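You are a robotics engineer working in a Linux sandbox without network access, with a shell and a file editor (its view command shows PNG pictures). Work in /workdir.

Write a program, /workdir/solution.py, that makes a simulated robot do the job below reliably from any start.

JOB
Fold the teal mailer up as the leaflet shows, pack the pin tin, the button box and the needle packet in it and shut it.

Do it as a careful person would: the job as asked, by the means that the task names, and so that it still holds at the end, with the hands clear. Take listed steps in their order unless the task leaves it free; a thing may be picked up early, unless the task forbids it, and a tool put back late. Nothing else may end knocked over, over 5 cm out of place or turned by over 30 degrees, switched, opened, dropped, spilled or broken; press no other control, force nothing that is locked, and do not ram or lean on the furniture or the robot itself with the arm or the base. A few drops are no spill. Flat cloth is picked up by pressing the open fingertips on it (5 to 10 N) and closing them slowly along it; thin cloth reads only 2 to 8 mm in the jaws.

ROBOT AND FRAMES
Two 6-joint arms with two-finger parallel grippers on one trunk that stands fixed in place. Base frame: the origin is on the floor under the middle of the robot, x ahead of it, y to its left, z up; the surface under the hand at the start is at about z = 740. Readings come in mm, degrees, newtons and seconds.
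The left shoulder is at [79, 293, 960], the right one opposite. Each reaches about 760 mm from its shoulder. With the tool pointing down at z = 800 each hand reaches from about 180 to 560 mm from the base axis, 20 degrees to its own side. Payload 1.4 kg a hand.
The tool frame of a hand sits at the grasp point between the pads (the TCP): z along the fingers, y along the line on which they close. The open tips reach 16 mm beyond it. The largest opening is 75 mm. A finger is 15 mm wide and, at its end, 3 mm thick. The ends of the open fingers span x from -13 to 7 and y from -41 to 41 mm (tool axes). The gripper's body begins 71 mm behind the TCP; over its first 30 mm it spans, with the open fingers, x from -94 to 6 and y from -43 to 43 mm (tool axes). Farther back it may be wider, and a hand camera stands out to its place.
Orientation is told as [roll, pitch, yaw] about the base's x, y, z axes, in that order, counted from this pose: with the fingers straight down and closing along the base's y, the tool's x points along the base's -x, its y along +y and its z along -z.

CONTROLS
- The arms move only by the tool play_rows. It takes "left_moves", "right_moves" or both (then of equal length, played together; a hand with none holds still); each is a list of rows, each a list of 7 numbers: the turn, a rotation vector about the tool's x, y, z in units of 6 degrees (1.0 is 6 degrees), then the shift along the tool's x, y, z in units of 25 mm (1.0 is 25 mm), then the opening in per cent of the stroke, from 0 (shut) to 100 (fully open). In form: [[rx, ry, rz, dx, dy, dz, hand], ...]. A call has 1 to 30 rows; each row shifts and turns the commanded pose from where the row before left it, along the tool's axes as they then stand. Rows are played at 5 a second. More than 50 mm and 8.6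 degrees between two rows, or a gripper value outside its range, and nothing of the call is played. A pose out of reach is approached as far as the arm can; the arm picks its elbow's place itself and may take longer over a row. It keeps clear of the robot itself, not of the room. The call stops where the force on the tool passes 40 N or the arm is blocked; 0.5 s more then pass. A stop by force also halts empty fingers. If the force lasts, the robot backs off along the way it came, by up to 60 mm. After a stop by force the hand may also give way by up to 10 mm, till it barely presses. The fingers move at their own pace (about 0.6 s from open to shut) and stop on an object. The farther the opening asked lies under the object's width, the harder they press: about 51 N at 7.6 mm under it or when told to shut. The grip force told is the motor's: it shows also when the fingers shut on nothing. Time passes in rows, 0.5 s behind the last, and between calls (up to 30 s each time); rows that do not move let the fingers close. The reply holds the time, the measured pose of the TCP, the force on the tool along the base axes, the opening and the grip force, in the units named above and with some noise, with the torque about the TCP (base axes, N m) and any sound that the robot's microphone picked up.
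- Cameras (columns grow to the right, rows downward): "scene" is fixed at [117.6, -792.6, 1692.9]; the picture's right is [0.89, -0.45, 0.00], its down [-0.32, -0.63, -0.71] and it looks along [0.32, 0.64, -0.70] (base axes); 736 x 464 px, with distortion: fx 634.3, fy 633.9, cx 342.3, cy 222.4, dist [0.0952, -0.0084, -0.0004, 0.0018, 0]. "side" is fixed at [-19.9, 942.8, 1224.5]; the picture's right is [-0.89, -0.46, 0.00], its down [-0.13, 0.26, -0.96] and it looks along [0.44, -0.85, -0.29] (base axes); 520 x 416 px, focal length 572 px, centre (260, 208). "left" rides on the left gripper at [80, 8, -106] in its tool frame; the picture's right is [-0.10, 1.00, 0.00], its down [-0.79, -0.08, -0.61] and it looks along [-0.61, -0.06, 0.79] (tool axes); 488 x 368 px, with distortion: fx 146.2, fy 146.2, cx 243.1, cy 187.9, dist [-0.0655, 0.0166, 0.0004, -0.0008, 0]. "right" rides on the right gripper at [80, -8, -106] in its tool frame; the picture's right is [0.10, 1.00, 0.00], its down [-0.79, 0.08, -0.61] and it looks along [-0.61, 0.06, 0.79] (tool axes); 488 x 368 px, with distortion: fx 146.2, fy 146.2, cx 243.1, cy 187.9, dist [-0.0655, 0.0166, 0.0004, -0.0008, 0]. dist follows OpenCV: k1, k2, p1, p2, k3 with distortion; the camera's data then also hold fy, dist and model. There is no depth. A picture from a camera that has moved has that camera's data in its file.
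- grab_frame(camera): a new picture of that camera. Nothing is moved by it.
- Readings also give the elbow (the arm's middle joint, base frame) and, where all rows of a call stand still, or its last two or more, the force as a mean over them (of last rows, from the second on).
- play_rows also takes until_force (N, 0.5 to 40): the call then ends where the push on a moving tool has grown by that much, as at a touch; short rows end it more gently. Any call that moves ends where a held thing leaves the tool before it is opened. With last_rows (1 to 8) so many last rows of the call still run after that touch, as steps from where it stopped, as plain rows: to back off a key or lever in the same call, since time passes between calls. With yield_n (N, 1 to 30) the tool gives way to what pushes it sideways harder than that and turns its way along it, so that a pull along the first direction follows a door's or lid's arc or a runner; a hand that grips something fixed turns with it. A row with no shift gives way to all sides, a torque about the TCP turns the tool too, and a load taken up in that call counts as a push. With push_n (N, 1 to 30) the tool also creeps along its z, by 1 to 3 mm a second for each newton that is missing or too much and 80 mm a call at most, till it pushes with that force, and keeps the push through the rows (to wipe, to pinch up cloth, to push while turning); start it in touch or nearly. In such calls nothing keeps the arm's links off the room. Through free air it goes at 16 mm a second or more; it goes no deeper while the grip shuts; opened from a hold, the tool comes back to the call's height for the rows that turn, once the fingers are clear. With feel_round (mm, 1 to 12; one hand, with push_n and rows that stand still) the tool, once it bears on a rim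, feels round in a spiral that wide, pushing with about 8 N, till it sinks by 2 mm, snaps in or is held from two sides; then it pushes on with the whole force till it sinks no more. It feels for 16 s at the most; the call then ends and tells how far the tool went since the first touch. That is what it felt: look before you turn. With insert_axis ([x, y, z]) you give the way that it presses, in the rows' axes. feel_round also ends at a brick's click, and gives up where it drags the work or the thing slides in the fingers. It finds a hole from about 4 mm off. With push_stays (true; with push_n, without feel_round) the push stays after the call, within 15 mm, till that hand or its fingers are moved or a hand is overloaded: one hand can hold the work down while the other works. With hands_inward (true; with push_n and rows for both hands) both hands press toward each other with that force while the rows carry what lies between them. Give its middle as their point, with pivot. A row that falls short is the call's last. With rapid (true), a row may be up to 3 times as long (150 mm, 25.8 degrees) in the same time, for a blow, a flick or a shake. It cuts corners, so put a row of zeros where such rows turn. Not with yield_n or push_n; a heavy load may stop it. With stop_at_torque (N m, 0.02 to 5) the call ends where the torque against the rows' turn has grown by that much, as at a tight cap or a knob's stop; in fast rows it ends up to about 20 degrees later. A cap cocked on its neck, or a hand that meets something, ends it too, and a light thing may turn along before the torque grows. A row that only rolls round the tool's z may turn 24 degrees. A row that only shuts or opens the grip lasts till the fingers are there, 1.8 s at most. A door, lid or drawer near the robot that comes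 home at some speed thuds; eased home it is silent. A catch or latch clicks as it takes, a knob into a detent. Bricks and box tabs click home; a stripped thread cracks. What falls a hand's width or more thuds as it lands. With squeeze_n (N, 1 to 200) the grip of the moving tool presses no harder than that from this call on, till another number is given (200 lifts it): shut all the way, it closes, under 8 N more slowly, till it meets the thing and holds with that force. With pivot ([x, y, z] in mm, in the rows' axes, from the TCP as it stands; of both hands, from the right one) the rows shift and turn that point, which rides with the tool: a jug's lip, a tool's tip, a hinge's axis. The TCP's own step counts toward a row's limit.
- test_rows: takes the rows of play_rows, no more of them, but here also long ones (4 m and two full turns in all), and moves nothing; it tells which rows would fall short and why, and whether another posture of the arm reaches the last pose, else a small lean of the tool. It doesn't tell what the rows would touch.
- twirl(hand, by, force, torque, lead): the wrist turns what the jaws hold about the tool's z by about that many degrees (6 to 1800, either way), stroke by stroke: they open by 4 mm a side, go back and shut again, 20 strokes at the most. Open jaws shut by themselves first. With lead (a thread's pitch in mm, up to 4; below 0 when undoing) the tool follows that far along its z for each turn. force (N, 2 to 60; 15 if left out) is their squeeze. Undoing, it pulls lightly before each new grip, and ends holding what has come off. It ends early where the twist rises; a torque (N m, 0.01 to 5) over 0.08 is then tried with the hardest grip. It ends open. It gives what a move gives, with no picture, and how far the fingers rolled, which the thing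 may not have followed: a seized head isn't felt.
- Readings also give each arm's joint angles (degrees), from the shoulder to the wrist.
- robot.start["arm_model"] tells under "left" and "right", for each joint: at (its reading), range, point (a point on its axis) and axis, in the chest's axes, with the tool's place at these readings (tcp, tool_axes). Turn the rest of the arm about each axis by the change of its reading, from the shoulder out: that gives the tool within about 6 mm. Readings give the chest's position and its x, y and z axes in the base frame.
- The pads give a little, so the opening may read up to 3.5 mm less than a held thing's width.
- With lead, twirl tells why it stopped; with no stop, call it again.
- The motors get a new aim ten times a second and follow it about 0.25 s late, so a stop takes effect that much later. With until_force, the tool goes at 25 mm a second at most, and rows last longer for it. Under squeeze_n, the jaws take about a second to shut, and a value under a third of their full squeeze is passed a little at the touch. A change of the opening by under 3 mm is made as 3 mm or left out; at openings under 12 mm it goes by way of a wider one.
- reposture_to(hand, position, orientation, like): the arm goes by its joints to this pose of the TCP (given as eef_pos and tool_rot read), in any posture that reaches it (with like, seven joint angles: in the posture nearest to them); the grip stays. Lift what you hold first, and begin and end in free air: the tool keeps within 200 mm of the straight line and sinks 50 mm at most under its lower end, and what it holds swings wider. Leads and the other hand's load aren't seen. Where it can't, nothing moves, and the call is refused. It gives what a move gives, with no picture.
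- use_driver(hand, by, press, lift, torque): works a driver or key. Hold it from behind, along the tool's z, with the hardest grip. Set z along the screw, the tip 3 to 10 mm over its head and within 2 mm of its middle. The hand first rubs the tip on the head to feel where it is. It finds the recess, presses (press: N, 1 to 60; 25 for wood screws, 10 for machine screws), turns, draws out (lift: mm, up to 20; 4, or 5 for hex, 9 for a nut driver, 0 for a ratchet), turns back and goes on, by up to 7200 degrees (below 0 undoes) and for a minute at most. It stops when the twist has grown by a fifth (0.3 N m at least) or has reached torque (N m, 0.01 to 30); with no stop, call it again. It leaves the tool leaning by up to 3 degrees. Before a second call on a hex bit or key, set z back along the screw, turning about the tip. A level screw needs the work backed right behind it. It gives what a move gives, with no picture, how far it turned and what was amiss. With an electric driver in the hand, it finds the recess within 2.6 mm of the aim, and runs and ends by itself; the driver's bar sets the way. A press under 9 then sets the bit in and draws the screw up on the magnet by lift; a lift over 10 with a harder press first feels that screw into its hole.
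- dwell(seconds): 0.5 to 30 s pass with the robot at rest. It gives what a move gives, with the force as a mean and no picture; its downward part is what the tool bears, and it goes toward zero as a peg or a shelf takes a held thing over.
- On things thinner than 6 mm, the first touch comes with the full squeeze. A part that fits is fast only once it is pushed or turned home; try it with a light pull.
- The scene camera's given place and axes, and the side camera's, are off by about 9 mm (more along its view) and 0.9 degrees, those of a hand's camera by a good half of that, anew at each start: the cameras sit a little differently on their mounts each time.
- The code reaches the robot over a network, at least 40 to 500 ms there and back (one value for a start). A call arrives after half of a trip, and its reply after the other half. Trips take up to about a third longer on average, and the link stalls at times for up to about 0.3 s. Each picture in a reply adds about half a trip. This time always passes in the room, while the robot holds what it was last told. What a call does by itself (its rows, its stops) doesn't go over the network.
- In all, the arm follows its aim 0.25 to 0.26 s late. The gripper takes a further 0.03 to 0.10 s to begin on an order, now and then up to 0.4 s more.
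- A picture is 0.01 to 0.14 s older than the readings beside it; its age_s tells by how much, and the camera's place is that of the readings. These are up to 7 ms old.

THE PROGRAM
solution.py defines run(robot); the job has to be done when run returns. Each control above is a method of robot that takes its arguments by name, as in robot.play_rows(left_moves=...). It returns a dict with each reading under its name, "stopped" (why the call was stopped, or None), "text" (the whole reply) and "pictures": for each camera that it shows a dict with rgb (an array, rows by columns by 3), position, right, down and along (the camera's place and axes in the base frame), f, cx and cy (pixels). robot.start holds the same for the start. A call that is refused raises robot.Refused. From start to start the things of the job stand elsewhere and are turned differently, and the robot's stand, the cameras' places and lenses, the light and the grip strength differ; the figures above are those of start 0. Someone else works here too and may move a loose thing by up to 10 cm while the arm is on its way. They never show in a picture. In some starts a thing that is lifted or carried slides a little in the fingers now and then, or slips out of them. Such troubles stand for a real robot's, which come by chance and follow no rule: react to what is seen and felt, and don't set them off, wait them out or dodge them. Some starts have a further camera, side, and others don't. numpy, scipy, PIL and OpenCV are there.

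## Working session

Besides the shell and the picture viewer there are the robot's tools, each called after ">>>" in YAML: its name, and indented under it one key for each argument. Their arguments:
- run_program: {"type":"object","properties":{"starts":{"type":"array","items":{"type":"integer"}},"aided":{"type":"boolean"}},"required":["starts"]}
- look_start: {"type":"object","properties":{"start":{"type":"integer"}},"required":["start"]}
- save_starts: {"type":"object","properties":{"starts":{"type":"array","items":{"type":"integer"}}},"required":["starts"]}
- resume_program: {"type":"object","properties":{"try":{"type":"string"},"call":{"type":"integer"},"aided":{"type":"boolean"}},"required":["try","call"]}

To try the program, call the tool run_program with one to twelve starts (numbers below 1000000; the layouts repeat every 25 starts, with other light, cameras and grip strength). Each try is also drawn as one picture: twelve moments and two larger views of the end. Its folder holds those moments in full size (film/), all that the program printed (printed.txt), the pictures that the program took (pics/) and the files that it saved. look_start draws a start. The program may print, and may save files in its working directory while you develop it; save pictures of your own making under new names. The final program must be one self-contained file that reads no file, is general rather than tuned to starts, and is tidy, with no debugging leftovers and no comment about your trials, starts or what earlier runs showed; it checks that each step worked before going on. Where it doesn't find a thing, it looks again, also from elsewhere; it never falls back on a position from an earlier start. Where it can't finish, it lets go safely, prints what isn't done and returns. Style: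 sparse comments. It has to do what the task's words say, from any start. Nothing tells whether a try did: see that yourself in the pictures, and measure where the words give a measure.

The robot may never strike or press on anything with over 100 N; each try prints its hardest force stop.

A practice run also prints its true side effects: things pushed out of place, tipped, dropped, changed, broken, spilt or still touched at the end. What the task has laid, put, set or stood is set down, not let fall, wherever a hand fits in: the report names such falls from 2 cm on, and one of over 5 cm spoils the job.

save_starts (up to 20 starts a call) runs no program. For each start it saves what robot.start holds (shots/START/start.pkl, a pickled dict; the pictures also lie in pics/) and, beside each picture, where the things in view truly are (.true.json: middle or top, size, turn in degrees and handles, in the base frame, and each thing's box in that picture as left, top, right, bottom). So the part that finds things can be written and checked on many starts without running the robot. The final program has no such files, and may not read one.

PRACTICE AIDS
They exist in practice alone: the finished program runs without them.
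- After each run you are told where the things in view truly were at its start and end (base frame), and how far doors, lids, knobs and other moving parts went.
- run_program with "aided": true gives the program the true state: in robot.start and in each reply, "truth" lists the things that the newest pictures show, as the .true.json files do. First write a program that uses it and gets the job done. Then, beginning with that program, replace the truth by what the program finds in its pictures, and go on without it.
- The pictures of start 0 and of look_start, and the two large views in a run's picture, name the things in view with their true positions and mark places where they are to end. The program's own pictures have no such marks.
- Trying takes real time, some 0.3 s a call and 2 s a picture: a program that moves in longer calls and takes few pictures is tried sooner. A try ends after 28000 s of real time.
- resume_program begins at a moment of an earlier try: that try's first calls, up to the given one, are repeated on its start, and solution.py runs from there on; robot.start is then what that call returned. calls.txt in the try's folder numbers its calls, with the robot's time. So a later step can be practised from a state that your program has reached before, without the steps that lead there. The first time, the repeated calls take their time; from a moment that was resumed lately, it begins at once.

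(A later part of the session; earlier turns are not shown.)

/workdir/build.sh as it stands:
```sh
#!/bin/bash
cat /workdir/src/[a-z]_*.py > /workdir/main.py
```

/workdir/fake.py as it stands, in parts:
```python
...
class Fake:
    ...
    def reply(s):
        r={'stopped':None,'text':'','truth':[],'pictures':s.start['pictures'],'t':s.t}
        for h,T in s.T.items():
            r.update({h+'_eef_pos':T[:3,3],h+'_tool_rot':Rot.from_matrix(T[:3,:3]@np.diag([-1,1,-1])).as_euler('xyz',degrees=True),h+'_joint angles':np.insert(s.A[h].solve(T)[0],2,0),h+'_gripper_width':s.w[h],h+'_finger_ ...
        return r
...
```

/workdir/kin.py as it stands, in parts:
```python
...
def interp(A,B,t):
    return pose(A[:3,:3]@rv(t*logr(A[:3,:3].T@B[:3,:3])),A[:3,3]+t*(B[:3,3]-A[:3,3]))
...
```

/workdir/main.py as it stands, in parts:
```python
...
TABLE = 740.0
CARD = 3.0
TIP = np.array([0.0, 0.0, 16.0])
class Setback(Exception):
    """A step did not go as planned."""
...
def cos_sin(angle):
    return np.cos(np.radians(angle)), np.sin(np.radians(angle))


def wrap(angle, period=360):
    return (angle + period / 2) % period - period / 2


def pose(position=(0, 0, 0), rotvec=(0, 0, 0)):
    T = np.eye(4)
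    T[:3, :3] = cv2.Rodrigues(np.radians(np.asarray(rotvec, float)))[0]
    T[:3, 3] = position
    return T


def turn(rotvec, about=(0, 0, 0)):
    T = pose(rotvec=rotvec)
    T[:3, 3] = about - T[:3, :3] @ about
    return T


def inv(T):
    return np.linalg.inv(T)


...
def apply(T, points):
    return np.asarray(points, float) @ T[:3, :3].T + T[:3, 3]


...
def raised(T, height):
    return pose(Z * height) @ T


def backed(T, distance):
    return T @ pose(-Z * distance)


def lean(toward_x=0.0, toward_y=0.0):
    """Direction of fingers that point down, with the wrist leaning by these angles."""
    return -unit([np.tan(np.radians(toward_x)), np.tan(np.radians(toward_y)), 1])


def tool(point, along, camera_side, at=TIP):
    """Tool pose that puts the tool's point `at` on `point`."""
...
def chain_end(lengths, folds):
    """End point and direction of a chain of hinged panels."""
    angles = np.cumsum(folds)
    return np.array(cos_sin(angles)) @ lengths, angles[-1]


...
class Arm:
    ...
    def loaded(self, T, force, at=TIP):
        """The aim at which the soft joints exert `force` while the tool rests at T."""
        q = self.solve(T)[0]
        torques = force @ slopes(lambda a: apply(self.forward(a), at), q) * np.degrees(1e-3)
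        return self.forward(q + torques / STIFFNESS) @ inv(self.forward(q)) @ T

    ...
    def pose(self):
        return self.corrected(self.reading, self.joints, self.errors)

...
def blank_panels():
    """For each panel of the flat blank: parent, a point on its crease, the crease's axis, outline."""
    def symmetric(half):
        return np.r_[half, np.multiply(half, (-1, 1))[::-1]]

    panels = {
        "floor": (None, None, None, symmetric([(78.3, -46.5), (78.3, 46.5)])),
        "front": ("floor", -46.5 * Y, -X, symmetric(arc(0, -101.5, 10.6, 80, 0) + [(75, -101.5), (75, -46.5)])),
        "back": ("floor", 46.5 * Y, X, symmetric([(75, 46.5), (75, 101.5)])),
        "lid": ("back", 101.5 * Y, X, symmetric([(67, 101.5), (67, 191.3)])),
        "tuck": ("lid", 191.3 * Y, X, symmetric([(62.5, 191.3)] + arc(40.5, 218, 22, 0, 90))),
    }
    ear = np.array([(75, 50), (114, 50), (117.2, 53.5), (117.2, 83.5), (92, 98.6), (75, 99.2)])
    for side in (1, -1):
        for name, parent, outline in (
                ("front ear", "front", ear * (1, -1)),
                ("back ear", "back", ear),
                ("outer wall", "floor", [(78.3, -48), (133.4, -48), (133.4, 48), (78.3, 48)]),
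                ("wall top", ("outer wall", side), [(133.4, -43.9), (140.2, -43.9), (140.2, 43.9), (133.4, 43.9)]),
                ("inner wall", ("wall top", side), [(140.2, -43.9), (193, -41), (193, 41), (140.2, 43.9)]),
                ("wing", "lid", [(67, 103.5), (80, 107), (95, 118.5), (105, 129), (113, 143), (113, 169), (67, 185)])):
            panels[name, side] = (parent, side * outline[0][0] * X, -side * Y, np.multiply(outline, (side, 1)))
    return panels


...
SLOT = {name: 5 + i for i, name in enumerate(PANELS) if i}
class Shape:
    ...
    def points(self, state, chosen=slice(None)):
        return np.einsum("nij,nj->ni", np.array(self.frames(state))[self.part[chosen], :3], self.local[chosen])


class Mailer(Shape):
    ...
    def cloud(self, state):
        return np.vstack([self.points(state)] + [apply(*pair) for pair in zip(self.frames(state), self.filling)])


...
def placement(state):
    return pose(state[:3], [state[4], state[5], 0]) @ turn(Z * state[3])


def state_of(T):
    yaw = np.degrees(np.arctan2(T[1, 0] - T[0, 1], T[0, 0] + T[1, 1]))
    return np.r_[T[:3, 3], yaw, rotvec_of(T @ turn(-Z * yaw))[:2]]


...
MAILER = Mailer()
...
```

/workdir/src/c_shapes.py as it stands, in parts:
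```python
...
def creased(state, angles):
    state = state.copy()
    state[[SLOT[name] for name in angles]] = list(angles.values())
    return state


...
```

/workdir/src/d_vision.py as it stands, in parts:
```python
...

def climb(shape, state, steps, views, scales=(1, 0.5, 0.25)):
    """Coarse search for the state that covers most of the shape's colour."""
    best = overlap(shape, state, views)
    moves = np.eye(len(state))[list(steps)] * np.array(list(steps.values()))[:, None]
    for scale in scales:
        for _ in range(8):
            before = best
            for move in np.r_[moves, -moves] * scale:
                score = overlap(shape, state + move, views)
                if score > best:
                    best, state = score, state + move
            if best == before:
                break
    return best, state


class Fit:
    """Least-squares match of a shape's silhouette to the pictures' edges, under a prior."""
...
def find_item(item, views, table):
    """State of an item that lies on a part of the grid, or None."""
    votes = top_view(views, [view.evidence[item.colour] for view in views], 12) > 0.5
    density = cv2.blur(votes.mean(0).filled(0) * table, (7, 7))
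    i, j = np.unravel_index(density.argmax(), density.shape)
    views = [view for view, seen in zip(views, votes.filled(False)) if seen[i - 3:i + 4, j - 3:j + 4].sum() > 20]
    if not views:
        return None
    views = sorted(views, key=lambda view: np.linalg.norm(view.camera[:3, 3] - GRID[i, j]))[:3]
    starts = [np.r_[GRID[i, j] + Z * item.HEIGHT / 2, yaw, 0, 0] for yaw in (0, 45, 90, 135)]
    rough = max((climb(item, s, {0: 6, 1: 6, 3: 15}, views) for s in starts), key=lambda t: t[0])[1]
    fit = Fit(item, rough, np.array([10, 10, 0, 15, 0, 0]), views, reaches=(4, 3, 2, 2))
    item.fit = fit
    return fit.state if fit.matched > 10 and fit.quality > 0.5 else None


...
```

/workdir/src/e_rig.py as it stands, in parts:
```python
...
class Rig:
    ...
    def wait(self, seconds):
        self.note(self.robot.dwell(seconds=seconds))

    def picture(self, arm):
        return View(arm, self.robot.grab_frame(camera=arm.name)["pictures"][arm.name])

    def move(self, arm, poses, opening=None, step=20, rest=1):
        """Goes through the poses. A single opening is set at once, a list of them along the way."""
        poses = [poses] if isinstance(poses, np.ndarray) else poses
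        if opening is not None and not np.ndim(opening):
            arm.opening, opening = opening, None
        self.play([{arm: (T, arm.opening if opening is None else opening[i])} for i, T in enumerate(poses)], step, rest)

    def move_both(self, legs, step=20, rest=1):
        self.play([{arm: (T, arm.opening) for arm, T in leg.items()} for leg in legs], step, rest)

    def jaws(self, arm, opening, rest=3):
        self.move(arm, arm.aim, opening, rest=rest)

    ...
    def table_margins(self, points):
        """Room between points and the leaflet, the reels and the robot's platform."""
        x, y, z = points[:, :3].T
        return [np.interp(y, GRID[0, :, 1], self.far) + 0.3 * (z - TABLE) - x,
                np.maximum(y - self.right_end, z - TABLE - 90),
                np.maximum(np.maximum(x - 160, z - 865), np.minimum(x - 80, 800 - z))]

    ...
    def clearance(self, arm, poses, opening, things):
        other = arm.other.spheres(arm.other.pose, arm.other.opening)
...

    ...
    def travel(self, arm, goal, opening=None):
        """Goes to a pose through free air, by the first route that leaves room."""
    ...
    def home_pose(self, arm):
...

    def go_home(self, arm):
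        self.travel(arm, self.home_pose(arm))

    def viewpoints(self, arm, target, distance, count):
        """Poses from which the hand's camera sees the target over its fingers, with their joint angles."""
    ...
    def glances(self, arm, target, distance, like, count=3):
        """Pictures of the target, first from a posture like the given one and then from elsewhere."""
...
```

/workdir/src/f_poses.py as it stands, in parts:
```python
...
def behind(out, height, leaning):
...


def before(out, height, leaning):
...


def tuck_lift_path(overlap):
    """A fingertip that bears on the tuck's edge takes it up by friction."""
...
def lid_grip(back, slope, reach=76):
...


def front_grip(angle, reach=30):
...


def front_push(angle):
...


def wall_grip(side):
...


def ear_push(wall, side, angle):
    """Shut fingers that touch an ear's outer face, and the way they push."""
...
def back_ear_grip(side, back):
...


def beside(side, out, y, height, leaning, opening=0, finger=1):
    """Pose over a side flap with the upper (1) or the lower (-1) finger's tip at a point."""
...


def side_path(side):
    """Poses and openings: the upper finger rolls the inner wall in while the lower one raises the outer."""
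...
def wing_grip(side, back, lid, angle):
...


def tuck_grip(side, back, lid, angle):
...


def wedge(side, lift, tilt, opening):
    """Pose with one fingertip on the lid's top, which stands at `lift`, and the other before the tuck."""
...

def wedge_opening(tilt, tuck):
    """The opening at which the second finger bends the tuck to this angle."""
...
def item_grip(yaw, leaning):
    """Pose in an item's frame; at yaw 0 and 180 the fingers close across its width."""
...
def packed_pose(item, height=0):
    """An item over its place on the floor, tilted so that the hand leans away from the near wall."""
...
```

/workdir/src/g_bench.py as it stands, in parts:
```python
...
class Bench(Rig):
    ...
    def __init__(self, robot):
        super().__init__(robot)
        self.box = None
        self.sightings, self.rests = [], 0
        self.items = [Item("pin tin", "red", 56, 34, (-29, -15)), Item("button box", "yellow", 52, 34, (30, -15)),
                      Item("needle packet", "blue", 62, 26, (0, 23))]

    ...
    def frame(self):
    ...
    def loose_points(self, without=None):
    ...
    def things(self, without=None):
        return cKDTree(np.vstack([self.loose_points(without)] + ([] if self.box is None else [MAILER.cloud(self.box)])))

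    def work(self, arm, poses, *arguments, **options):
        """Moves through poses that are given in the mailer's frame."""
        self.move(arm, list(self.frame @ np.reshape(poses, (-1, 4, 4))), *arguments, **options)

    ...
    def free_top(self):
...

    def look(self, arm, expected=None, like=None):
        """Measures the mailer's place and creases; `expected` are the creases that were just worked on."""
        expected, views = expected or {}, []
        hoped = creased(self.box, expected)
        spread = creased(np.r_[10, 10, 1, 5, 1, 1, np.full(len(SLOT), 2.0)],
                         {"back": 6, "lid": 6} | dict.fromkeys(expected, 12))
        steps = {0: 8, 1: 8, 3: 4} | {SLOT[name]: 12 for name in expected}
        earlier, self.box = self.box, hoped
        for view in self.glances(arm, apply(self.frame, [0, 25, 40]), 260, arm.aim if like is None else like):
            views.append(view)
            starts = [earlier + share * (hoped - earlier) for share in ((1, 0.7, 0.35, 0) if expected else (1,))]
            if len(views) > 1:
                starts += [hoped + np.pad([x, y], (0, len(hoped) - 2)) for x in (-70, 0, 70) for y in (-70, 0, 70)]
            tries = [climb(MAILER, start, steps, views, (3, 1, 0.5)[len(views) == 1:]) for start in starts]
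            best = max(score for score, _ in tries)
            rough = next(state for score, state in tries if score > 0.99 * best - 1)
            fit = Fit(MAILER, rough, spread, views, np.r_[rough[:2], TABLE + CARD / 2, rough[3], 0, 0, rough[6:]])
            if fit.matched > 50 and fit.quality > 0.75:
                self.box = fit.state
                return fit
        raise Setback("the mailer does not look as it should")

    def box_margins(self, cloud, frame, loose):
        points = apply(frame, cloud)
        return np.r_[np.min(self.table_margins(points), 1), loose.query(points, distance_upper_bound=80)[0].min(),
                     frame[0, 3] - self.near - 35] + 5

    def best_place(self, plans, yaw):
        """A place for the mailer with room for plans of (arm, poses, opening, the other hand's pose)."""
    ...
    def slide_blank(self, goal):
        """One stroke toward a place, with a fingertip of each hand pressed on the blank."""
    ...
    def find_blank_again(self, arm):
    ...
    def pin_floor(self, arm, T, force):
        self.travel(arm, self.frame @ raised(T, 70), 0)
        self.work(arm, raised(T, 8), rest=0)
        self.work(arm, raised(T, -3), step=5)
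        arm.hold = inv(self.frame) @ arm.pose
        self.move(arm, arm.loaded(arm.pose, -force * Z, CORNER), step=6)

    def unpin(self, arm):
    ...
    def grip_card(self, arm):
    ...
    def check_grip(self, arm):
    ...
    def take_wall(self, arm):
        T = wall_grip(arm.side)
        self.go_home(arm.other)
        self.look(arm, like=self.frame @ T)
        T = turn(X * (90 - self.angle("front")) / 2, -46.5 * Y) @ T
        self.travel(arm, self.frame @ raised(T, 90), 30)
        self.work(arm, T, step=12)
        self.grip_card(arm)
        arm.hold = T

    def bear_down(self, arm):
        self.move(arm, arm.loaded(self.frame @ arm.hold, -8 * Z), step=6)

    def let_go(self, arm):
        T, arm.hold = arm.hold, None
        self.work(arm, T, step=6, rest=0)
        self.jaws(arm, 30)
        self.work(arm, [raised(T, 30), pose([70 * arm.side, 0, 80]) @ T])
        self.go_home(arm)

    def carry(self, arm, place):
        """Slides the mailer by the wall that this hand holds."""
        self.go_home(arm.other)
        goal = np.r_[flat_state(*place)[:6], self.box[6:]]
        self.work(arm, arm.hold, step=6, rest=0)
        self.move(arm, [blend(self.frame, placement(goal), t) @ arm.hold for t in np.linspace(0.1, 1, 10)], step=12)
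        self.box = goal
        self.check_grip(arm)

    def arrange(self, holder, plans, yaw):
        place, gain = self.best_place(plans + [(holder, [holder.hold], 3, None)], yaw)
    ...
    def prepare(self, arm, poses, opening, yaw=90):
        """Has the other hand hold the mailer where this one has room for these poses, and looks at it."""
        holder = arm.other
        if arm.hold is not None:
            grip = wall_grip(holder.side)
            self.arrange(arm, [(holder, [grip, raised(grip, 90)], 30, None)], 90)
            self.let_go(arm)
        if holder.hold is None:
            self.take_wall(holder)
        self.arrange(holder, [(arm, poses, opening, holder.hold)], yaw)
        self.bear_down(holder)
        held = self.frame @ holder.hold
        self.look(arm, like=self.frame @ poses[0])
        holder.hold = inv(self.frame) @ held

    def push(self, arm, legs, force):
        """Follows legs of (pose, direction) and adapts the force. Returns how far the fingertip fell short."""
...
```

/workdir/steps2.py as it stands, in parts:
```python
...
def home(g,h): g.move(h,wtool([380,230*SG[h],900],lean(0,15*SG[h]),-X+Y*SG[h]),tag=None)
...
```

```bash
cd /workdir && python - <<'E'
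p='src/g_bench.py'; s=open(p).read()
s=s.replace('''        self.box = None
        self.sightings''','''        self.box = self.seen_by = None
        self.expected = {}
        self.sightings''')
s=s.replace('''        return cKDTree(np.vstack([self.loose_points(without)] + ([] if self.box is None else [MAILER.cloud(self.box)])))
''','''        states = [] if self.box is None else [self.box, creased(self.box, self.expected)]
        return cKDTree(np.vstack([self.loose_points(without)] + [MAILER.cloud(state) for state in states]))
''')
a=s.index("    def look("); b=s.index("    def box_margins(")
s=s[:a]+'''    def expect(self, angles):
        """Notes how creases should stand after the work that follows."""
        self.expected, self.seen_by = self.expected | angles, None

    def look(self, arm, like=None):
        """Measures the mailer's place and creases, from further viewpoints if one doesn't do."""
        if self.seen_by is arm:
            return
        hoped, views = creased(self.box, self.expected), []
        spread = creased(np.r_[10, 10, 0, 5, 0, 0, np.full(len(SLOT), 2.0)],
                         {"back": 6, "lid": 6} | dict.fromkeys(self.expected, 12))
        steps = {0: 8, 1: 8, 3: 4} | {SLOT[name]: 12 for name in self.expected}
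        starts = [self.box + share * (hoped - self.box) for share in (1, 0.7, 0.35, 0)[:4 if self.expected else 1]]
        for view in self.glances(arm, apply(self.frame, [0, 25, 40]), 260, arm.aim if like is None else self.frame @ like):
            views.append(view)
            if len(views) == 2:
                starts += [hoped + np.pad([x, y], (0, len(hoped) - 2)) for x in (-70, 0, 70) for y in (-70, 0, 70)]
            tries = [climb(MAILER, start, steps, views, (3, 1, 0.5)[len(views) == 1:], 12) for start in starts]
            best = max(score for score, _ in tries)
            fit = Fit(MAILER, next(state for score, state in tries if score > best - 0.005 * abs(best) - 1), spread, views)
            if fit.matched > 50 and fit.quality > 0.75:
                for holder in self.arms:
                    if holder.hold is not None:
                        holder.hold = inv(placement(fit.state)) @ self.frame @ holder.hold
                self.box, self.expected, self.seen_by = fit.state, {}, arm
                return
        raise Setback("the mailer does not look as it should")

'''+s[b:]
s=s.replace('''        self.look(arm, like=self.frame @ T)
''','''        self.look(arm, T)
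''').replace('''        self.grip_card(arm)
        arm.hold = T
''','''        self.grip_card(arm)
        arm.hold = T
        self.bear_down(arm)
''').replace('''-8 * Z), step=6)
''','''-8 * Z), step=6)
        self.seen_by = None
''').replace('''        self.box = goal
        self.check_grip(arm)
''','''        self.box = goal
        self.bear_down(arm)
        self.check_grip(arm)
''').replace('''        self.bear_down(holder)
        held = self.frame @ holder.hold
        self.look(arm, like=self.frame @ poses[0])
        holder.hold = inv(self.frame) @ held
''','''        self.look(arm, poses[0])
''').replace('''        T, arm.hold = arm.hold, None
''','''        T, arm.hold, self.seen_by = arm.hold, None, None
''').replace('''        arm.hold = inv(self.frame) @ arm.pose
''','''        arm.hold, self.seen_by = inv(self.frame) @ arm.pose, None
''')
open(p,'w').write(s)
p='src/d_vision.py'; s=open(p).read()
s=s.replace("scales=(1, 0.5, 0.25)):","scales=(1, 0.5, 0.25), least_gain=0):").replace("if score > best:","if score > best + least_gain:").replace("    item.fit = fit\n","")
open(p,'w').write(s)
E
cat > src/h_job.py <<'E'
# ---------------------------------------------------------------- the job

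PIN_FOR_BACK = tool([0, -25, CARD / 2], lean(0, -28), X)
PIN_FOR_FRONT = tool([25, 13, CARD / 2], lean(0, 7), X)
PACKING_GRIPS = [item_grip(yaw, 22) for yaw in (0, 180)]
SETTING_TIME = 8  # a crease that is held so long keeps about 0.6 of its fold


class Job(Bench):
    def grip_room(self, item, T, grip, things):
        return self.clearance(self.left, [T @ grip, raised(T @ grip, 50)], self.span(item, grip) + 12, things)

    def span(self, item, grip):
        return item.width if abs(grip[1, 1]) > 0.5 else item.length

    def holds(self, item, grip):
        return self.left.width > self.span(item, grip) - 4.2 and self.left.reply["left_finger_force"] > 4

    def locate(self, item):
        arm = self.left
        places = [] if item.state is None else [item.state[:3]]
        for place in places + [[self.near + 170, self.left_end - y, TABLE] for y in (150, 400)]:
            for view in self.glances(arm, np.array(place), 270, arm.aim, 2):
                state = find_item(item, [view], self.free_top())
                if state is not None:
                    item.state = state
                    return
        raise Setback(f"the {item.name} is not to be seen")

    def pick(self, item, grip):
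        arm, span = self.left, self.span(item, grip)
        for _ in range(3):
            self.travel(arm, raised(placement(item.state) @ grip, 55), min(75, span + 18))
            state = find_item(item, [self.picture(arm)], self.free_top())
            if state is None:
                self.locate(item)
                raise Setback(f"the {item.name} has gone")
            state[3] = item.state[3] + wrap(state[3] - item.state[3], 180)
            moved, item.state = np.linalg.norm((state - item.state)[:4]), state
            if moved < 12:
                break
            if self.grip_room(item, placement(state), grip, self.things(item)) < 2:
                raise Setback(f"the {item.name} has been moved")
        T = placement(item.state) @ grip
        self.move(arm, [raised(T, 25), T], step=10)
        self.jaws(arm, span - 5, rest=4)
        if not self.holds(item, grip):
            raise Setback(f"the fingers missed the {item.name}")

    def put(self, item, grip, T, height):
        """Takes the item from where it was picked to a pose, at this height on the way."""
        arm, start = self.left, self.left.aim
        self.move(arm, raised(start, height), step=15, rest=0)
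        if self.holds(item, grip):
            item.state = None
            self.travel(arm, raised(T @ grip, height))
            item.state = state_of(arm.pose @ inv(grip))
        if self.holds(item, grip):
            self.move(arm, [raised(T @ grip, 15), raised(T @ grip, 0.5)], step=8)
            self.jaws(arm, self.span(item, grip) + 5)
            self.move(arm, raised(T @ grip, height), step=15)
            item.state = state_of(T) * [1, 1, 1, 1, 0, 0]
        else:
            raise Setback(f"the {item.name} slipped")

    def is_handy(self, item):
        things = self.things(item)
        return max(self.grip_room(item, placement(item.state), grip, things) for grip in PACKING_GRIPS) > 6

    def park(self, item):
        """Lays an item along the table's left end, unless it is out of the way and easy to take."""
        if item.state is None:
            self.locate(item)
        if item.points(item.state)[:, 1].min() > self.left_end - 95 and self.is_handy(item):
            return
        things, start, options = self.things(item), placement(item.state), []
        grips = [(min(12, self.grip_room(item, start, item_grip(yaw, leaning), things)) - leaning / 15 - yaw % 180 / 30,
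                  item_grip(yaw, leaning)) for yaw in (0, 90, 180, 270) for leaning in (10, 22, 35, 47)]
        slots = [np.array([x, self.left_end - y, TABLE + item.HEIGHT / 2, yaw, 0, 0]) for y in (42, 90)
                 for x in np.arange(max(self.near + 45, 270), 610, 15) for yaw in (0, 90, 180, 270)]
        slots = [(state[1] / 5 - state[3] % 180 / 30 - np.linalg.norm((state - item.state)[:2]) / 40, placement(state))
                 for state in slots if things.query(item.points(state))[0].min() > 14
                 and self.table_margins(item.points(state))[0].min() > 15]
        for _, grip in sorted(grips, key=lambda option: -option[0])[:6]:
            for _, slot in sorted(slots, key=lambda option: -option[0]):
                if (self.grip_room(item, slot, grip, things) > 8
                        and max(self.grip_room(item, slot, other, things) for other in PACKING_GRIPS) > 10):
                    self.pick(item, grip)
                    return self.put(item, grip, slot, 40)
        raise Setback(f"no place for the {item.name}")

    def lay_out(self):
        """Slides the blank till its lid points to the right and both hands have room."""
        left, right = self.arms
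        plans = [(right, tuck_lift_path(8)[1::3] + [behind(225, 75, 55), behind(250, 69, 63), lid_grip(5, 27),
                                                    lid_grip(152, 75)], 20, PIN_FOR_BACK),
                 (left, [PIN_FOR_BACK, before(100, 44, 62), front_grip(30), front_grip(90)], 30, lid_grip(88, 50)),
                 (left, [before(75, 50, 52), front_push(150)[0]], 0, PIN_FOR_FRONT),
                 (left, [wall_grip(1)], 30, None)]
        self.find_blank_again(left)
        for _ in range(10):
            place, gain = self.best_place(plans, 180)
            if gain < 0.7:
                return
            self.slide_blank(place)
            self.find_blank_again(right)
        raise Setback("the blank does not slide")

    def take_lid(self):
        arm, back = self.right, self.angle("back")
        slope = back + self.angle("lid")
        T = behind(*chain_end([WALL, 76], [back, slope - back])[0], 90 - max(slope, 27))
        self.travel(arm, self.frame @ backed(T, 85), 50)
        self.work(arm, T, step=12)
        self.grip_card(arm)
        return back, max(slope, 27)

    def fold_back_wall(self):
        left, right = self.arms
        self.go_home(right)
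        self.look(left, PIN_FOR_BACK)
        if self.angle("back") > 75:
            return
        self.pin_floor(left, PIN_FOR_BACK, 14)
        for overlap in (8, 10, 12, 9, 11, None):
            self.look(right, behind(200, 60, 20))
            if chain_end([WALL, LID, TUCK], [self.angle(name) for name in ("back", "lid", "tuck")])[0][1] > 32:
                break
            if overlap is None:
                raise Setback("the tuck does not come off the table")
            self.travel(right, self.frame @ behind(203, 50, 0), 0)
            self.work(right, behind(203, 6, 0), rest=0)
            self.work(right, behind(203, -5.5, 0), step=4)
            path = tuck_lift_path(overlap)
            self.work(right, path[:2], step=3, rest=0)
            self.work(right, path[2:], step=12, rest=0)
            self.work(right, [behind(150, 125, 48), behind(195, 85, 52), behind(225, 75, 55)], step=14)
            self.expect({"back": 8, "lid": 9, "tuck": 1})
        back, slope = self.take_lid()
        self.expect({"back": 86, "lid": -36, ("back ear", 1): -24, ("back ear", -1): -24})
        self.work(right, [raised(lid_grip(angle, np.interp(angle, [back, max(70, back + 20)], [slope, 75])), -1)
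                          for angle in np.linspace(back + 10, 135, 9)], step=10)
        reach = 76
        for _ in range(5):
            self.work(right, lid_grip(152, 75, reach), step=5)
            height = apply(inv(self.frame) @ right.pose, TIP)[2] - 76 * cos_sin(75)[1]
            short = np.arcsin(np.clip(height / WALL, -1, 1)) - np.radians(180 - 152)
            if short < 0.018:
                break
            reach -= min(8, short * WALL)
        self.wait(SETTING_TIME)
        self.work(right, [lid_grip(130, 70), lid_grip(110, 60), lid_grip(88, 50)], step=10)
        self.check_grip(right)
        self.unpin(left)
        self.look(left, before(100, 90, 62))

    def start_front_wall(self):
        """With the mailer tipped up by its lid, the front wall can be gripped and rolled up."""
        left, right = self.arms
        if right.opening > 0:
            self.look(right)
            self.take_lid()
        self.look(left, before(100, 90, 62))
        down = right.aim
        self.travel(left, self.frame @ before(100, 90, 62), 60)
        self.expect({"front": 50})
        self.move(right, self.frame @ raised(turn(-14 * X, 46.5 * Y), 36) @ inv(self.frame) @ down, step=8)
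        self.work(left, [before(90, 44, 62), before(28, 44, 62)], step=12)
        self.jaws(left, 0, rest=4)
        self.move_both([{right: down, left: self.frame @ front_grip(30)}], step=8)
        self.check_grip(left)
        self.jaws(right, 50)
        self.move(right, backed(down, 90))
        self.work(left, [front_grip(angle) for angle in range(40, 91, 10)], step=12, rest=10)
        self.work(left, [front_grip(70), front_grip(52)], step=12)
        self.jaws(left, 26)
        self.work(left, front_grip(52, 85))

    def fold_front_wall(self):
        left, right = self.arms
        self.look(left)
        if self.angle("front") < 25:
            self.start_front_wall()
        self.go_home(right)
        self.look(left, before(75, 50, 52))
        if self.angle("front") < 25:
            raise Setback("the front wall lies flat")
        if self.angle("front") < 78:
            self.travel(left, self.frame @ before(85, 50, 52), 0)
            self.pin_floor(right, PIN_FOR_FRONT, 20)
            self.expect({"front": 88, ("front ear", 1): -6, ("front ear", -1): -6})
            legs = (min(30, self.angle("front") - 12), 50, 70), (85, 100), (115, 130), (140, 150)
            self.push(left, [[front_push(angle) for angle in leg] for leg in legs], 2)
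            self.wait(SETTING_TIME)
            self.work(left, [front_push(angle)[0] for angle in (130, 105, 80)] + [before(50, 90, 45)], step=12)
            self.unpin(right)
            self.go_home(right)
            self.look(left, wall_grip(1))
        if self.angle("front") < 74:
            raise Setback("the front wall does not stand")

    def fold_ear(self, arm, wall):
        side, name = arm.side, (wall + " ear", arm.side)
        outward = pose(30 * side * X)
        self.prepare(arm, [raised(outward @ ear_push(wall, side, -24)[0], 110)]
                     + [outward @ ear_push(wall, side, -24)[0]] + [ear_push(wall, side, a)[0] for a in (0, 90, 155)], 0)
        if self.angle(name) > 80:
            return
        start = min(self.angle(name) - 4, 50)
        T, way = ear_push(wall, side, start)
        T = pose(-7 * way) @ T
        self.travel(arm, self.frame @ raised(outward @ T, 110), 0)
        self.work(arm, [outward @ T, T])
        self.expect({name: 90, wall: self.angle(wall) - 4})
        legs = np.linspace(start, max(40, start), 4), (55, 70), (90, 110), (125, 140), (155,)
        lag = self.push(arm, [[ear_push(wall, side, angle) for angle in leg] for leg in legs], 1.5)
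        self.expect({name: 0.6 * (155 - np.degrees(max(0, lag) / 30))})
        self.wait(SETTING_TIME)
        off = ear_push(wall, side, 60)[0]
        self.work(arm, [raised(ear_push(wall, side, angle)[0], 2) for angle in (130, 100, 75)]
                  + [pose([25 * side, 0, 15]) @ off, pose([45 * side, 0, 110]) @ off], step=12)
        self.look(arm)
        if self.angle(name) < 76:
            raise Setback(f"the {wall} ear does not stay in")

    def square_back_wall(self, arm):
        """Pulls the back wall upright by its ear, so that the side wall can close over the ear."""
        back = self.angle("back")
        self.travel(arm, self.frame @ raised(back_ear_grip(arm.side, back), 100), 30)
        self.work(arm, back_ear_grip(arm.side, back), step=12)
        self.jaws(arm, 0, rest=4)
        self.expect({"back": 84})
        if arm.width > 1:
            pull = self.frame[:3, :3] @ [0, -2, -2]
            self.move(arm, [self.frame @ back_ear_grip(arm.side, 85),
                            arm.loaded(self.frame @ back_ear_grip(arm.side, 92), pull)], step=6, rest=4)
        self.work(arm, back_ear_grip(arm.side, 88), 26, rest=3)
        self.work(arm, raised(back_ear_grip(arm.side, 88), 90))
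        self.look(arm)

    def fold_side(self, arm):
        side, holder, path = arm.side, arm.other, side_path(arm.side)
        under = [beside(side, 210, -15, 6, 45), beside(side, 176, -15, 6, 48)]
        self.prepare(arm, [raised(under[0], 60), under[0]] + [T for T, _ in path[1::2]], 25)
        if self.angle("back") < 81:
            self.square_back_wall(arm)
        clicks, outer = self.clicks, self.angle(("outer wall", side))
        self.travel(arm, self.frame @ raised(under[0], 60), 0)
        self.expect({("outer wall", side): 90, ("wall top", side): 85, ("inner wall", side): 92, "back": 88, "front": 90})
        self.work(holder, raised(holder.hold, 40), step=8)
        self.work(arm, under, step=12)
        self.move_both([{holder: self.frame @ holder.hold, arm: self.frame @ path[0][0]}], step=8)
        self.bear_down(holder)
        self.work(arm, *zip(*path[1:6]), step=10)
        self.work(arm, *zip(*path[6:]), step=8)
        self.lock_side(arm)
        self.look(arm)
        if self.clicks == clicks or self.angle(("outer wall", side)) < 78:
            raise Setback("the side wall did not lock")

    def lock_side(self, arm):
        """Pinches the double wall lightly, draws the inner wall down and presses its tab home."""
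        def astride(height):
            return tool([75 * arm.side, 18, height], -Z, Y)

        self.work(arm, astride(16), step=4, rest=0)
        self.work(arm, 4 * [astride(16)], [22, 17, 13, 9], rest=3)
        self.work(arm, astride(8), step=3)
        self.work(arm, astride(12), 25, rest=3)
        self.work(arm, astride(82))
        top = tool([74 * arm.side, 5, 57], lean(8 * arm.side, 0), Y)
        self.work(arm, raised(top, 20), 0, rest=3)
        self.work(arm, raised(top, 3))
        self.move(arm, arm.loaded(self.frame @ top, -14 * Z), step=4)
        self.work(arm, raised(top, 70))

    def make_room_to_pack(self):
        left = self.left
        if left.hold is None:
            self.take_wall(left)
        hands = [packed_pose(item, height) @ PACKING_GRIPS[0] for item in self.items for height in (0, 80)]
        self.arrange(left, [(left, hands, 40, None)], 90)
        self.let_go(left)

    def is_inside(self, item):
        x, y, _ = apply(inv(self.frame), item.state[:3])
        return abs(x) < 60 and abs(y) < 40

    def pack(self, item):
        self.go_home(self.right)
        if item.state is None or not self.is_inside(item):
            if item.state is None or not self.is_handy(item):
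                self.park(item)
            self.look(self.left)
            things = self.things(item)
            grip = max(PACKING_GRIPS, key=lambda grip: self.grip_room(item, placement(item.state), grip, things))
            self.pick(item, grip)
            self.put(item, grip, self.frame @ packed_pose(item) @ PACKING_GRIPS[0] @ inv(grip), 80)
            self.seen_by = None
        self.locate(item)
        item.packed = self.is_inside(item)
        if not item.packed:
            raise Setback(f"the {item.name} is not in the mailer")

    def fold_wing(self, arm):
        side, name = arm.side, ("wing", arm.side)
        start = backed(wing_grip(side, 90, -39, 0), 50)
        self.prepare(arm, [raised(start, 50), start] + [wing_grip(side, 90, -39, a) for a in (0, 55, 110, 160)], 25,
                     90 - 30 * side)
        back, lid, angle = self.angle("back"), self.angle("lid"), self.angle(name)
        T = wing_grip(side, back, lid, angle)
        self.travel(arm, self.frame @ raised(backed(T, 50), 50), 41)
        self.work(arm, [backed(T, 50), T], step=14)
        self.grip_card(arm)
        self.expect({name: 95, "lid": -39})
        self.work(arm, [wing_grip(side, back, lid + t * (-39 - lid), angle + t * (160 - angle))
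                        for t in np.linspace(0.125, 1, 8)], step=11)
        self.wait(SETTING_TIME)
        self.work(arm, [wing_grip(side, back, -39, a) for a in (140, 120, 100)], step=12)
        self.check_grip(arm)
        self.jaws(arm, 22)
        T = wing_grip(side, back, -39, 100)
        self.work(arm, [backed(T, 45), raised(backed(T, 60), 50)])
        self.look(arm)
        if self.angle(name) < 84:
            raise Setback("the wing does not stay in")

    def closing_poses(self, side):
        start = backed(tuck_grip(side, 90, -39, 0), 45)
        return ([raised(start, 30), start] + [tuck_grip(side, 90, -39 - 56 * t, 145 * t) for t in (0, 0.5, 1)]
                + [backed(wedge(side, 136, -7, 72), 45), wedge(side, 92, 40, 72), wedge(side, 92, 15, 20),
                   wedge(side, 21, 32, 30), wedge(side, 0, 88, 55)])

    def fold_tuck(self, arm):
        """Folds the tuck to a little under a right angle: then it presses on the front wall and holds the lid."""
        side = arm.side
        self.prepare(arm, self.closing_poses(side), 40, 90 + 15 * side)
        back, lid, angle = self.angle("back"), self.angle("lid"), self.angle("tuck")
        T = tuck_grip(side, back, lid, angle)
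        self.travel(arm, self.frame @ raised(backed(T, 45), 30), 38)
        self.work(arm, [backed(T, 45), T], step=14)
        self.grip_card(arm)
        self.expect({"tuck": 85, "lid": -44})
        self.work(arm, [tuck_grip(side, back, lid + t * (-95 - lid), angle + t * (145 - angle))
                        for t in np.linspace(0.1, 1, 10)], step=12)
        self.wait(SETTING_TIME)
        self.work(arm, [tuck_grip(side, back, *angles) for angles in ((-75, 115), (-55, 95), (-40, 88))], step=12)
        self.check_grip(arm)
        self.jaws(arm, 22)
        T = tuck_grip(side, back, -40, 88)
        self.work(arm, [backed(T, 40), raised(backed(T, 50), 50)])
        self.look(arm)
        if self.angle("tuck") < 70:
            raise Setback("the tuck does not stay in")

    def shut(self, arm):
        """Carries the lid down in a pinch that keeps the tuck bent till it is behind the front wall."""
        def pinched(*stages):
            return zip(*[(wedge(side, lift, tilt, wedge_opening(tilt, tuck)), wedge_opening(tilt, tuck))
                         for lift, tilt, tuck in stages])

        side = arm.side
        self.prepare(arm, self.closing_poses(side), 40, 90 + 15 * side)
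        lift = 180 - self.angle("back") - self.angle("lid")
        T = wedge(side, lift + 7, -7, 72)
        self.travel(arm, self.frame @ raised(backed(T, 45), 30), 72)
        self.work(arm, [backed(T, 45), T], step=14)
        self.expect({"lid": 88, "tuck": 88})
        self.work(arm, [wedge(side, now, lift - now, 72) for now in np.linspace(lift, 92, 4)], step=12)
        self.work(arm, *pinched((92, 42, 95), (92, 30, 110), (92, 15, 122)), step=8, rest=2)
        self.let_go(arm.other)
        self.work(arm, *pinched((80, 17, 122), (65, 20, 122), (50, 24, 122), (35, 28, 122), (28, 30, 122), (21, 32, 122)),
                  step=8)
        self.work(arm, [wedge(side, 21, 45, 42), wedge(side, 21, 58, 55)], [42, 55], step=8)
        self.work(arm, [wedge(side, 14, 70, 55), wedge(side, 7, 82, 55), wedge(side, 0, 88, 55)], step=6)
        T = arm.aim
        self.move(arm, arm.loaded(T, -10 * Z), step=4, rest=3)
        self.move(arm, [T, raised(T, 70)], step=10)
        self.wait(3)
        self.look(arm)
        if self.angle("lid") < 80:
            raise Setback("the lid does not stay shut")

    def withdraw(self):
        """Frees both hands, whatever they were doing."""
        self.seen_by = None
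        for arm in sorted(self.arms, key=lambda arm: arm.hold is not None):
            arm.hold = None
            try:
                self.move(arm, arm.pose, arm.opening if arm.width < 1 else min(75, arm.width + 14), step=6, rest=3)
                if self.clearance(arm, [arm.aim], arm.opening, self.things()) < 15:
                    self.move(arm, [backed(arm.aim, 40), raised(backed(arm.aim, 50), 50)], step=12)
                self.go_home(arm)
            except Setback:
                pass

    def steps(self):
        left, right = self.arms
        return [("find the mailer", self.survey),
                *[(f"put the {item.name} aside", self.park, item) for item in self.items],
                ("lay the blank out", self.lay_out),
                ("fold the back wall", self.fold_back_wall),
                ("fold the front wall", self.fold_front_wall),
                *[(f"fold the {arm.name} {wall} ear", self.fold_ear, arm, wall)
                  for arm, wall in ((right, "front"), (right, "back"), (left, "back"), (left, "front"))],
                *[(f"roll and lock the {arm.name} side wall", self.fold_side, arm) for arm in (left, right)],
                ("place the mailer for packing", self.make_room_to_pack),
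                *[(f"pack the {item.name}", self.pack, item) for item in self.items],
                *[(f"fold the {arm.name} wing", self.fold_wing, arm) for arm in (right, left)],
                ("fold the tuck", self.fold_tuck, left),
                ("shut the lid", self.shut, left)]

    def attempt(self, name, step, *arguments):
        for _ in range(4):
            try:
                step(*arguments)
                return True
            except (Setback, self.robot.Refused) as setback:
                print(f"Could not {name}: {setback}.")
                self.withdraw()
        return False

    def carry_out(self):
        steps = self.steps()
        while steps and self.attempt(*steps[0]):
            steps.pop(0)
        self.withdraw()
        print("Not done: " + "; ".join(name for name, *_ in steps) if steps else "The mailer is folded, packed and shut.")


def run(robot):
    Job(robot).carry_out()
E
python - <<'E'
p='/workdir/src/e_rig.py'; s=open(p).read()
s=s.replace('''        poses = [poses] if isinstance(poses, np.ndarray) else poses
''','''        poses = np.reshape(poses, (-1, 4, 4))
''')
s=s.replace('''    def go_home(self, arm):
        self.travel(arm, self.home_pose(arm))
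''','''    def go_home(self, arm):
        if not np.allclose(arm.aim, self.home_pose(arm), atol=0.2):
            self.travel(arm, self.home_pose(arm))
''')
open(p,'w').write(s)
p='/workdir/src/g_bench.py'; s=open(p).read()
s=s.replace("list(self.frame @ np.reshape(poses, (-1, 4, 4)))","self.frame @ np.array(poses)")
open(p,'w').write(s)
E
./build.sh; python -c "import main"; wc main.py
```

```text
 1635  9501 79503 main.py
```

```bash
cd /workdir && ls && wc -l src/*.py && cat build.sh && cat dev.py && cat solution.py && cat fake.py && cat tmp/t5.py && cat lg
```

```text
__pycache__
build.sh
dev.py
dry.py
exp.py
fake.py
geo.py
kin.py
lg
log.txt
main.py
off.py
pics
runs
shots
solution.py
src
start0
steps.py
steps2.py
tmp
tools.py
vis.py
  107 src/a_geometry.py
  130 src/b_arm.py
  125 src/c_shapes.py
  258 src/d_vision.py
  169 src/e_rig.py
  128 src/f_poses.py
  286 src/g_bench.py
  432 src/h_job.py
 1635 total
#!/bin/bash
cat /workdir/src/[a-z]_*.py > /workdir/main.py
import sys,pickle,time,copy,traceback; sys.path.insert(0,'/workdir')
import main
from main import *
np.set_printoptions(precision=1,suppress=True,linewidth=220)
LOG=open('log.txt','w')
def log(*a): print(*a,file=LOG,flush=True)
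def f0(v): return ','.join(f'{x:.0f}' for x in v)
TNAME={'front wall':'front','back wall':'back','lid':'lid','tuck flap':'tuck'}
for n,s in(('left',-1),('right',1)):
    for a,b in(('front ear','front ear'),('back ear','back ear'),('outer wall','outer wall'),('wall top','wall top'),('inner wall','inner wall'),('lid wing','wing')): TNAME[f'{n} {a}']=(b,s)
def short(k): return k if isinstance(k,str) else k[0][0]+k[0].split()[-1][:3]+'LR'[k[1]>0]
class Spy:
    def __init__(s,robot,g): s.robot=robot; s.g=g
    def __getattr__(s,k): return getattr(s.robot,k)
    def grab_frame(s,**k):
        r=s.robot.grab_frame(**k); s.g.spy({'t':s.g.t,**r}); return r
class Dev(Job):
    def __init__(s,robot):
        s.truth=flat_state(0,0,0); s.titems={}; s.pics=[]; s.tilt=0; s.age=np.zeros(22); super().__init__(Spy(robot,s)); s.note(robot.start)
    def note(s,r):
        s.spy(r)
        if r.get('stopped') or 'out of reach' in r['text']: log('   STOP',[l[:260] for l in r['text'].split('\n') if 'reach' in l or 'stop' in l or 'short' in l],'qL',f0(np.delete(r['left_joint angles'],2)),'qR',f0(np.delete(r['right_joint angles'],2)))
        return super().note(r)
    def spy(s,r):
        for t in r.get('truth',[]):
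            if t['name']=='teal mailer': s.truth[[0,1,3]]=*t['centre'][:2],t['yaw']; s.tilt=t['tilt']; s.age[0]=r['t']
            elif t['name'][12:] in TNAME: k=SLOT[TNAME[t['name'][12:]]]; s.truth[k]=t['now']; s.age[k]=r['t']
            elif 'teal' not in t['name']: s.titems[t['name']]=(*t['centre'],t.get('yaw'),t.get('tilt'))
    @property
    def t(s): return s.left.reply['t']
    def picture(s,arm):
        v=super().picture(arm); r={k:x for k,x in arm.reply.items() if k not in('truth','text','pictures')}
        s.pics.append(dict(h=arm.name,r=r,p=v.lens,errors=arm.errors.copy(),truth=s.truth.copy(),age=s.t-s.age,items=dict(s.titems),box=None if s.box is None else s.box.copy())); return v
    def dump(s):
        pickle.dump(dict(pics=s.pics,mount={a.name:a.mount for a in s.arms},errors={a.name:a.errors for a in s.arms}),open('pics.pkl','wb'))
import sys; sys.path.insert(0,'/workdir')
from dev import *
def run(robot):
    g=Dev(robot)
    try:
        g.survey()
        for v,f,k in g.sightings: log(v.arm.name,k,f.state[:6],f.matched,round(f.quality,2))
        log(g.t,g.box[:4],g.truth[:4],len(g.pics))
        for a in g.arms: log(a.errors,a.tip_in_camera)
    except Exception: log(traceback.format_exc())
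    g.dump()
import sys,os; sys.path.insert(0,'/workdir')
from main import *
import tools
from scipy.spatial.transform import Rotation as Rot
class Fake:
    class Refused(Exception): pass
    def __init__(s,n):
        s.start=tools.load(n); s.start['truth']=list(tools.truth(n).values()); s.A={h:Arm(h,s.start) for h in('left','right')}
        s.T={h:a.reading for h,a in s.A.items()}; s.w={h:75 for h in s.A}; s.t=0; s.watch=None
    def reply(s):
        r={'stopped':None,'text':'','truth':[],'pictures':s.start['pictures'],'t':s.t}
        for h,T in s.T.items():
            r.update({h+'_eef_pos':T[:3,3],h+'_tool_rot':Rot.from_matrix(T[:3,:3]@np.diag([-1,1,-1])).as_euler('xyz',degrees=True),h+'_joint angles':np.insert(s.A[h].solve(T)[0],2,0),h+'_gripper_width':s.w[h],h+'_finger_force':0,h+'_contact_force':np.zeros(3)})
        return r
    def play_rows(s,left_moves=None,right_moves=None,**kw):
        M={h:m for h,m in(('left',left_moves),('right',right_moves)) if m}; s.t+=.8
        for i in range(len(next(iter(M.values())))):
            s.t+=.2
            for h,m in M.items():
                r=np.array(m[i]); assert np.linalg.norm(r[:3])*6<8.6 and np.linalg.norm(r[3:6])<2 and 0<=r[6]<=100
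                s.T[h]=s.T[h]@pose(r[3:6]*25,r[:3]*6); s.w[h]=r[6]*.75
            if s.watch: s.watch([h for h,m in M.items() if np.abs(m[i][:6]).max()>1e-4])
        return s.reply()
    def dwell(s,seconds): s.t+=seconds; return s.reply()
    def grab_frame(s,camera): return s.reply()
import sys,os; sys.path.insert(0,'/workdir'); os.chdir('/workdir/tmp')
from fake import *
from dev import *
import main
main.find_fingertips=lambda *a:None
for n in (19,3,21,8):
    R=Fake(n); g=Dev(R); low=[99]
    def sb(v): g.box=g.truth.copy(); print(v.arm.name[0],f0(v.reading[:3,3]),'q',f0(v.joints),end=' | ') if n==19 else 0
    g.sight_blank=sb; main.calibrate=lambda *a:g.box
    def watch(hs):
        for h in hs:
            a=g.arms[h=='right']; o=a.other; keep=o.aim; o.aim=R.T[o.name]; low[0]=min(low[0],g.clearance(a,[R.T[h]],R.w[h])); o.aim=keep
    R.watch=watch; t0=time.time(); v=g.survey(); print('\n',n,len(v),R.t,low,time.time()-t0)
#!/bin/bash
for d in $(ls -d /workdir/runs/* | tail -${1:-1}); do echo "== $(basename $d) $(tail -1 $d/calls.txt | cut -c1-14)"; head -${2:-60} $d/log.txt | sed 's/  */ /g' | cut -c1-240; done
```

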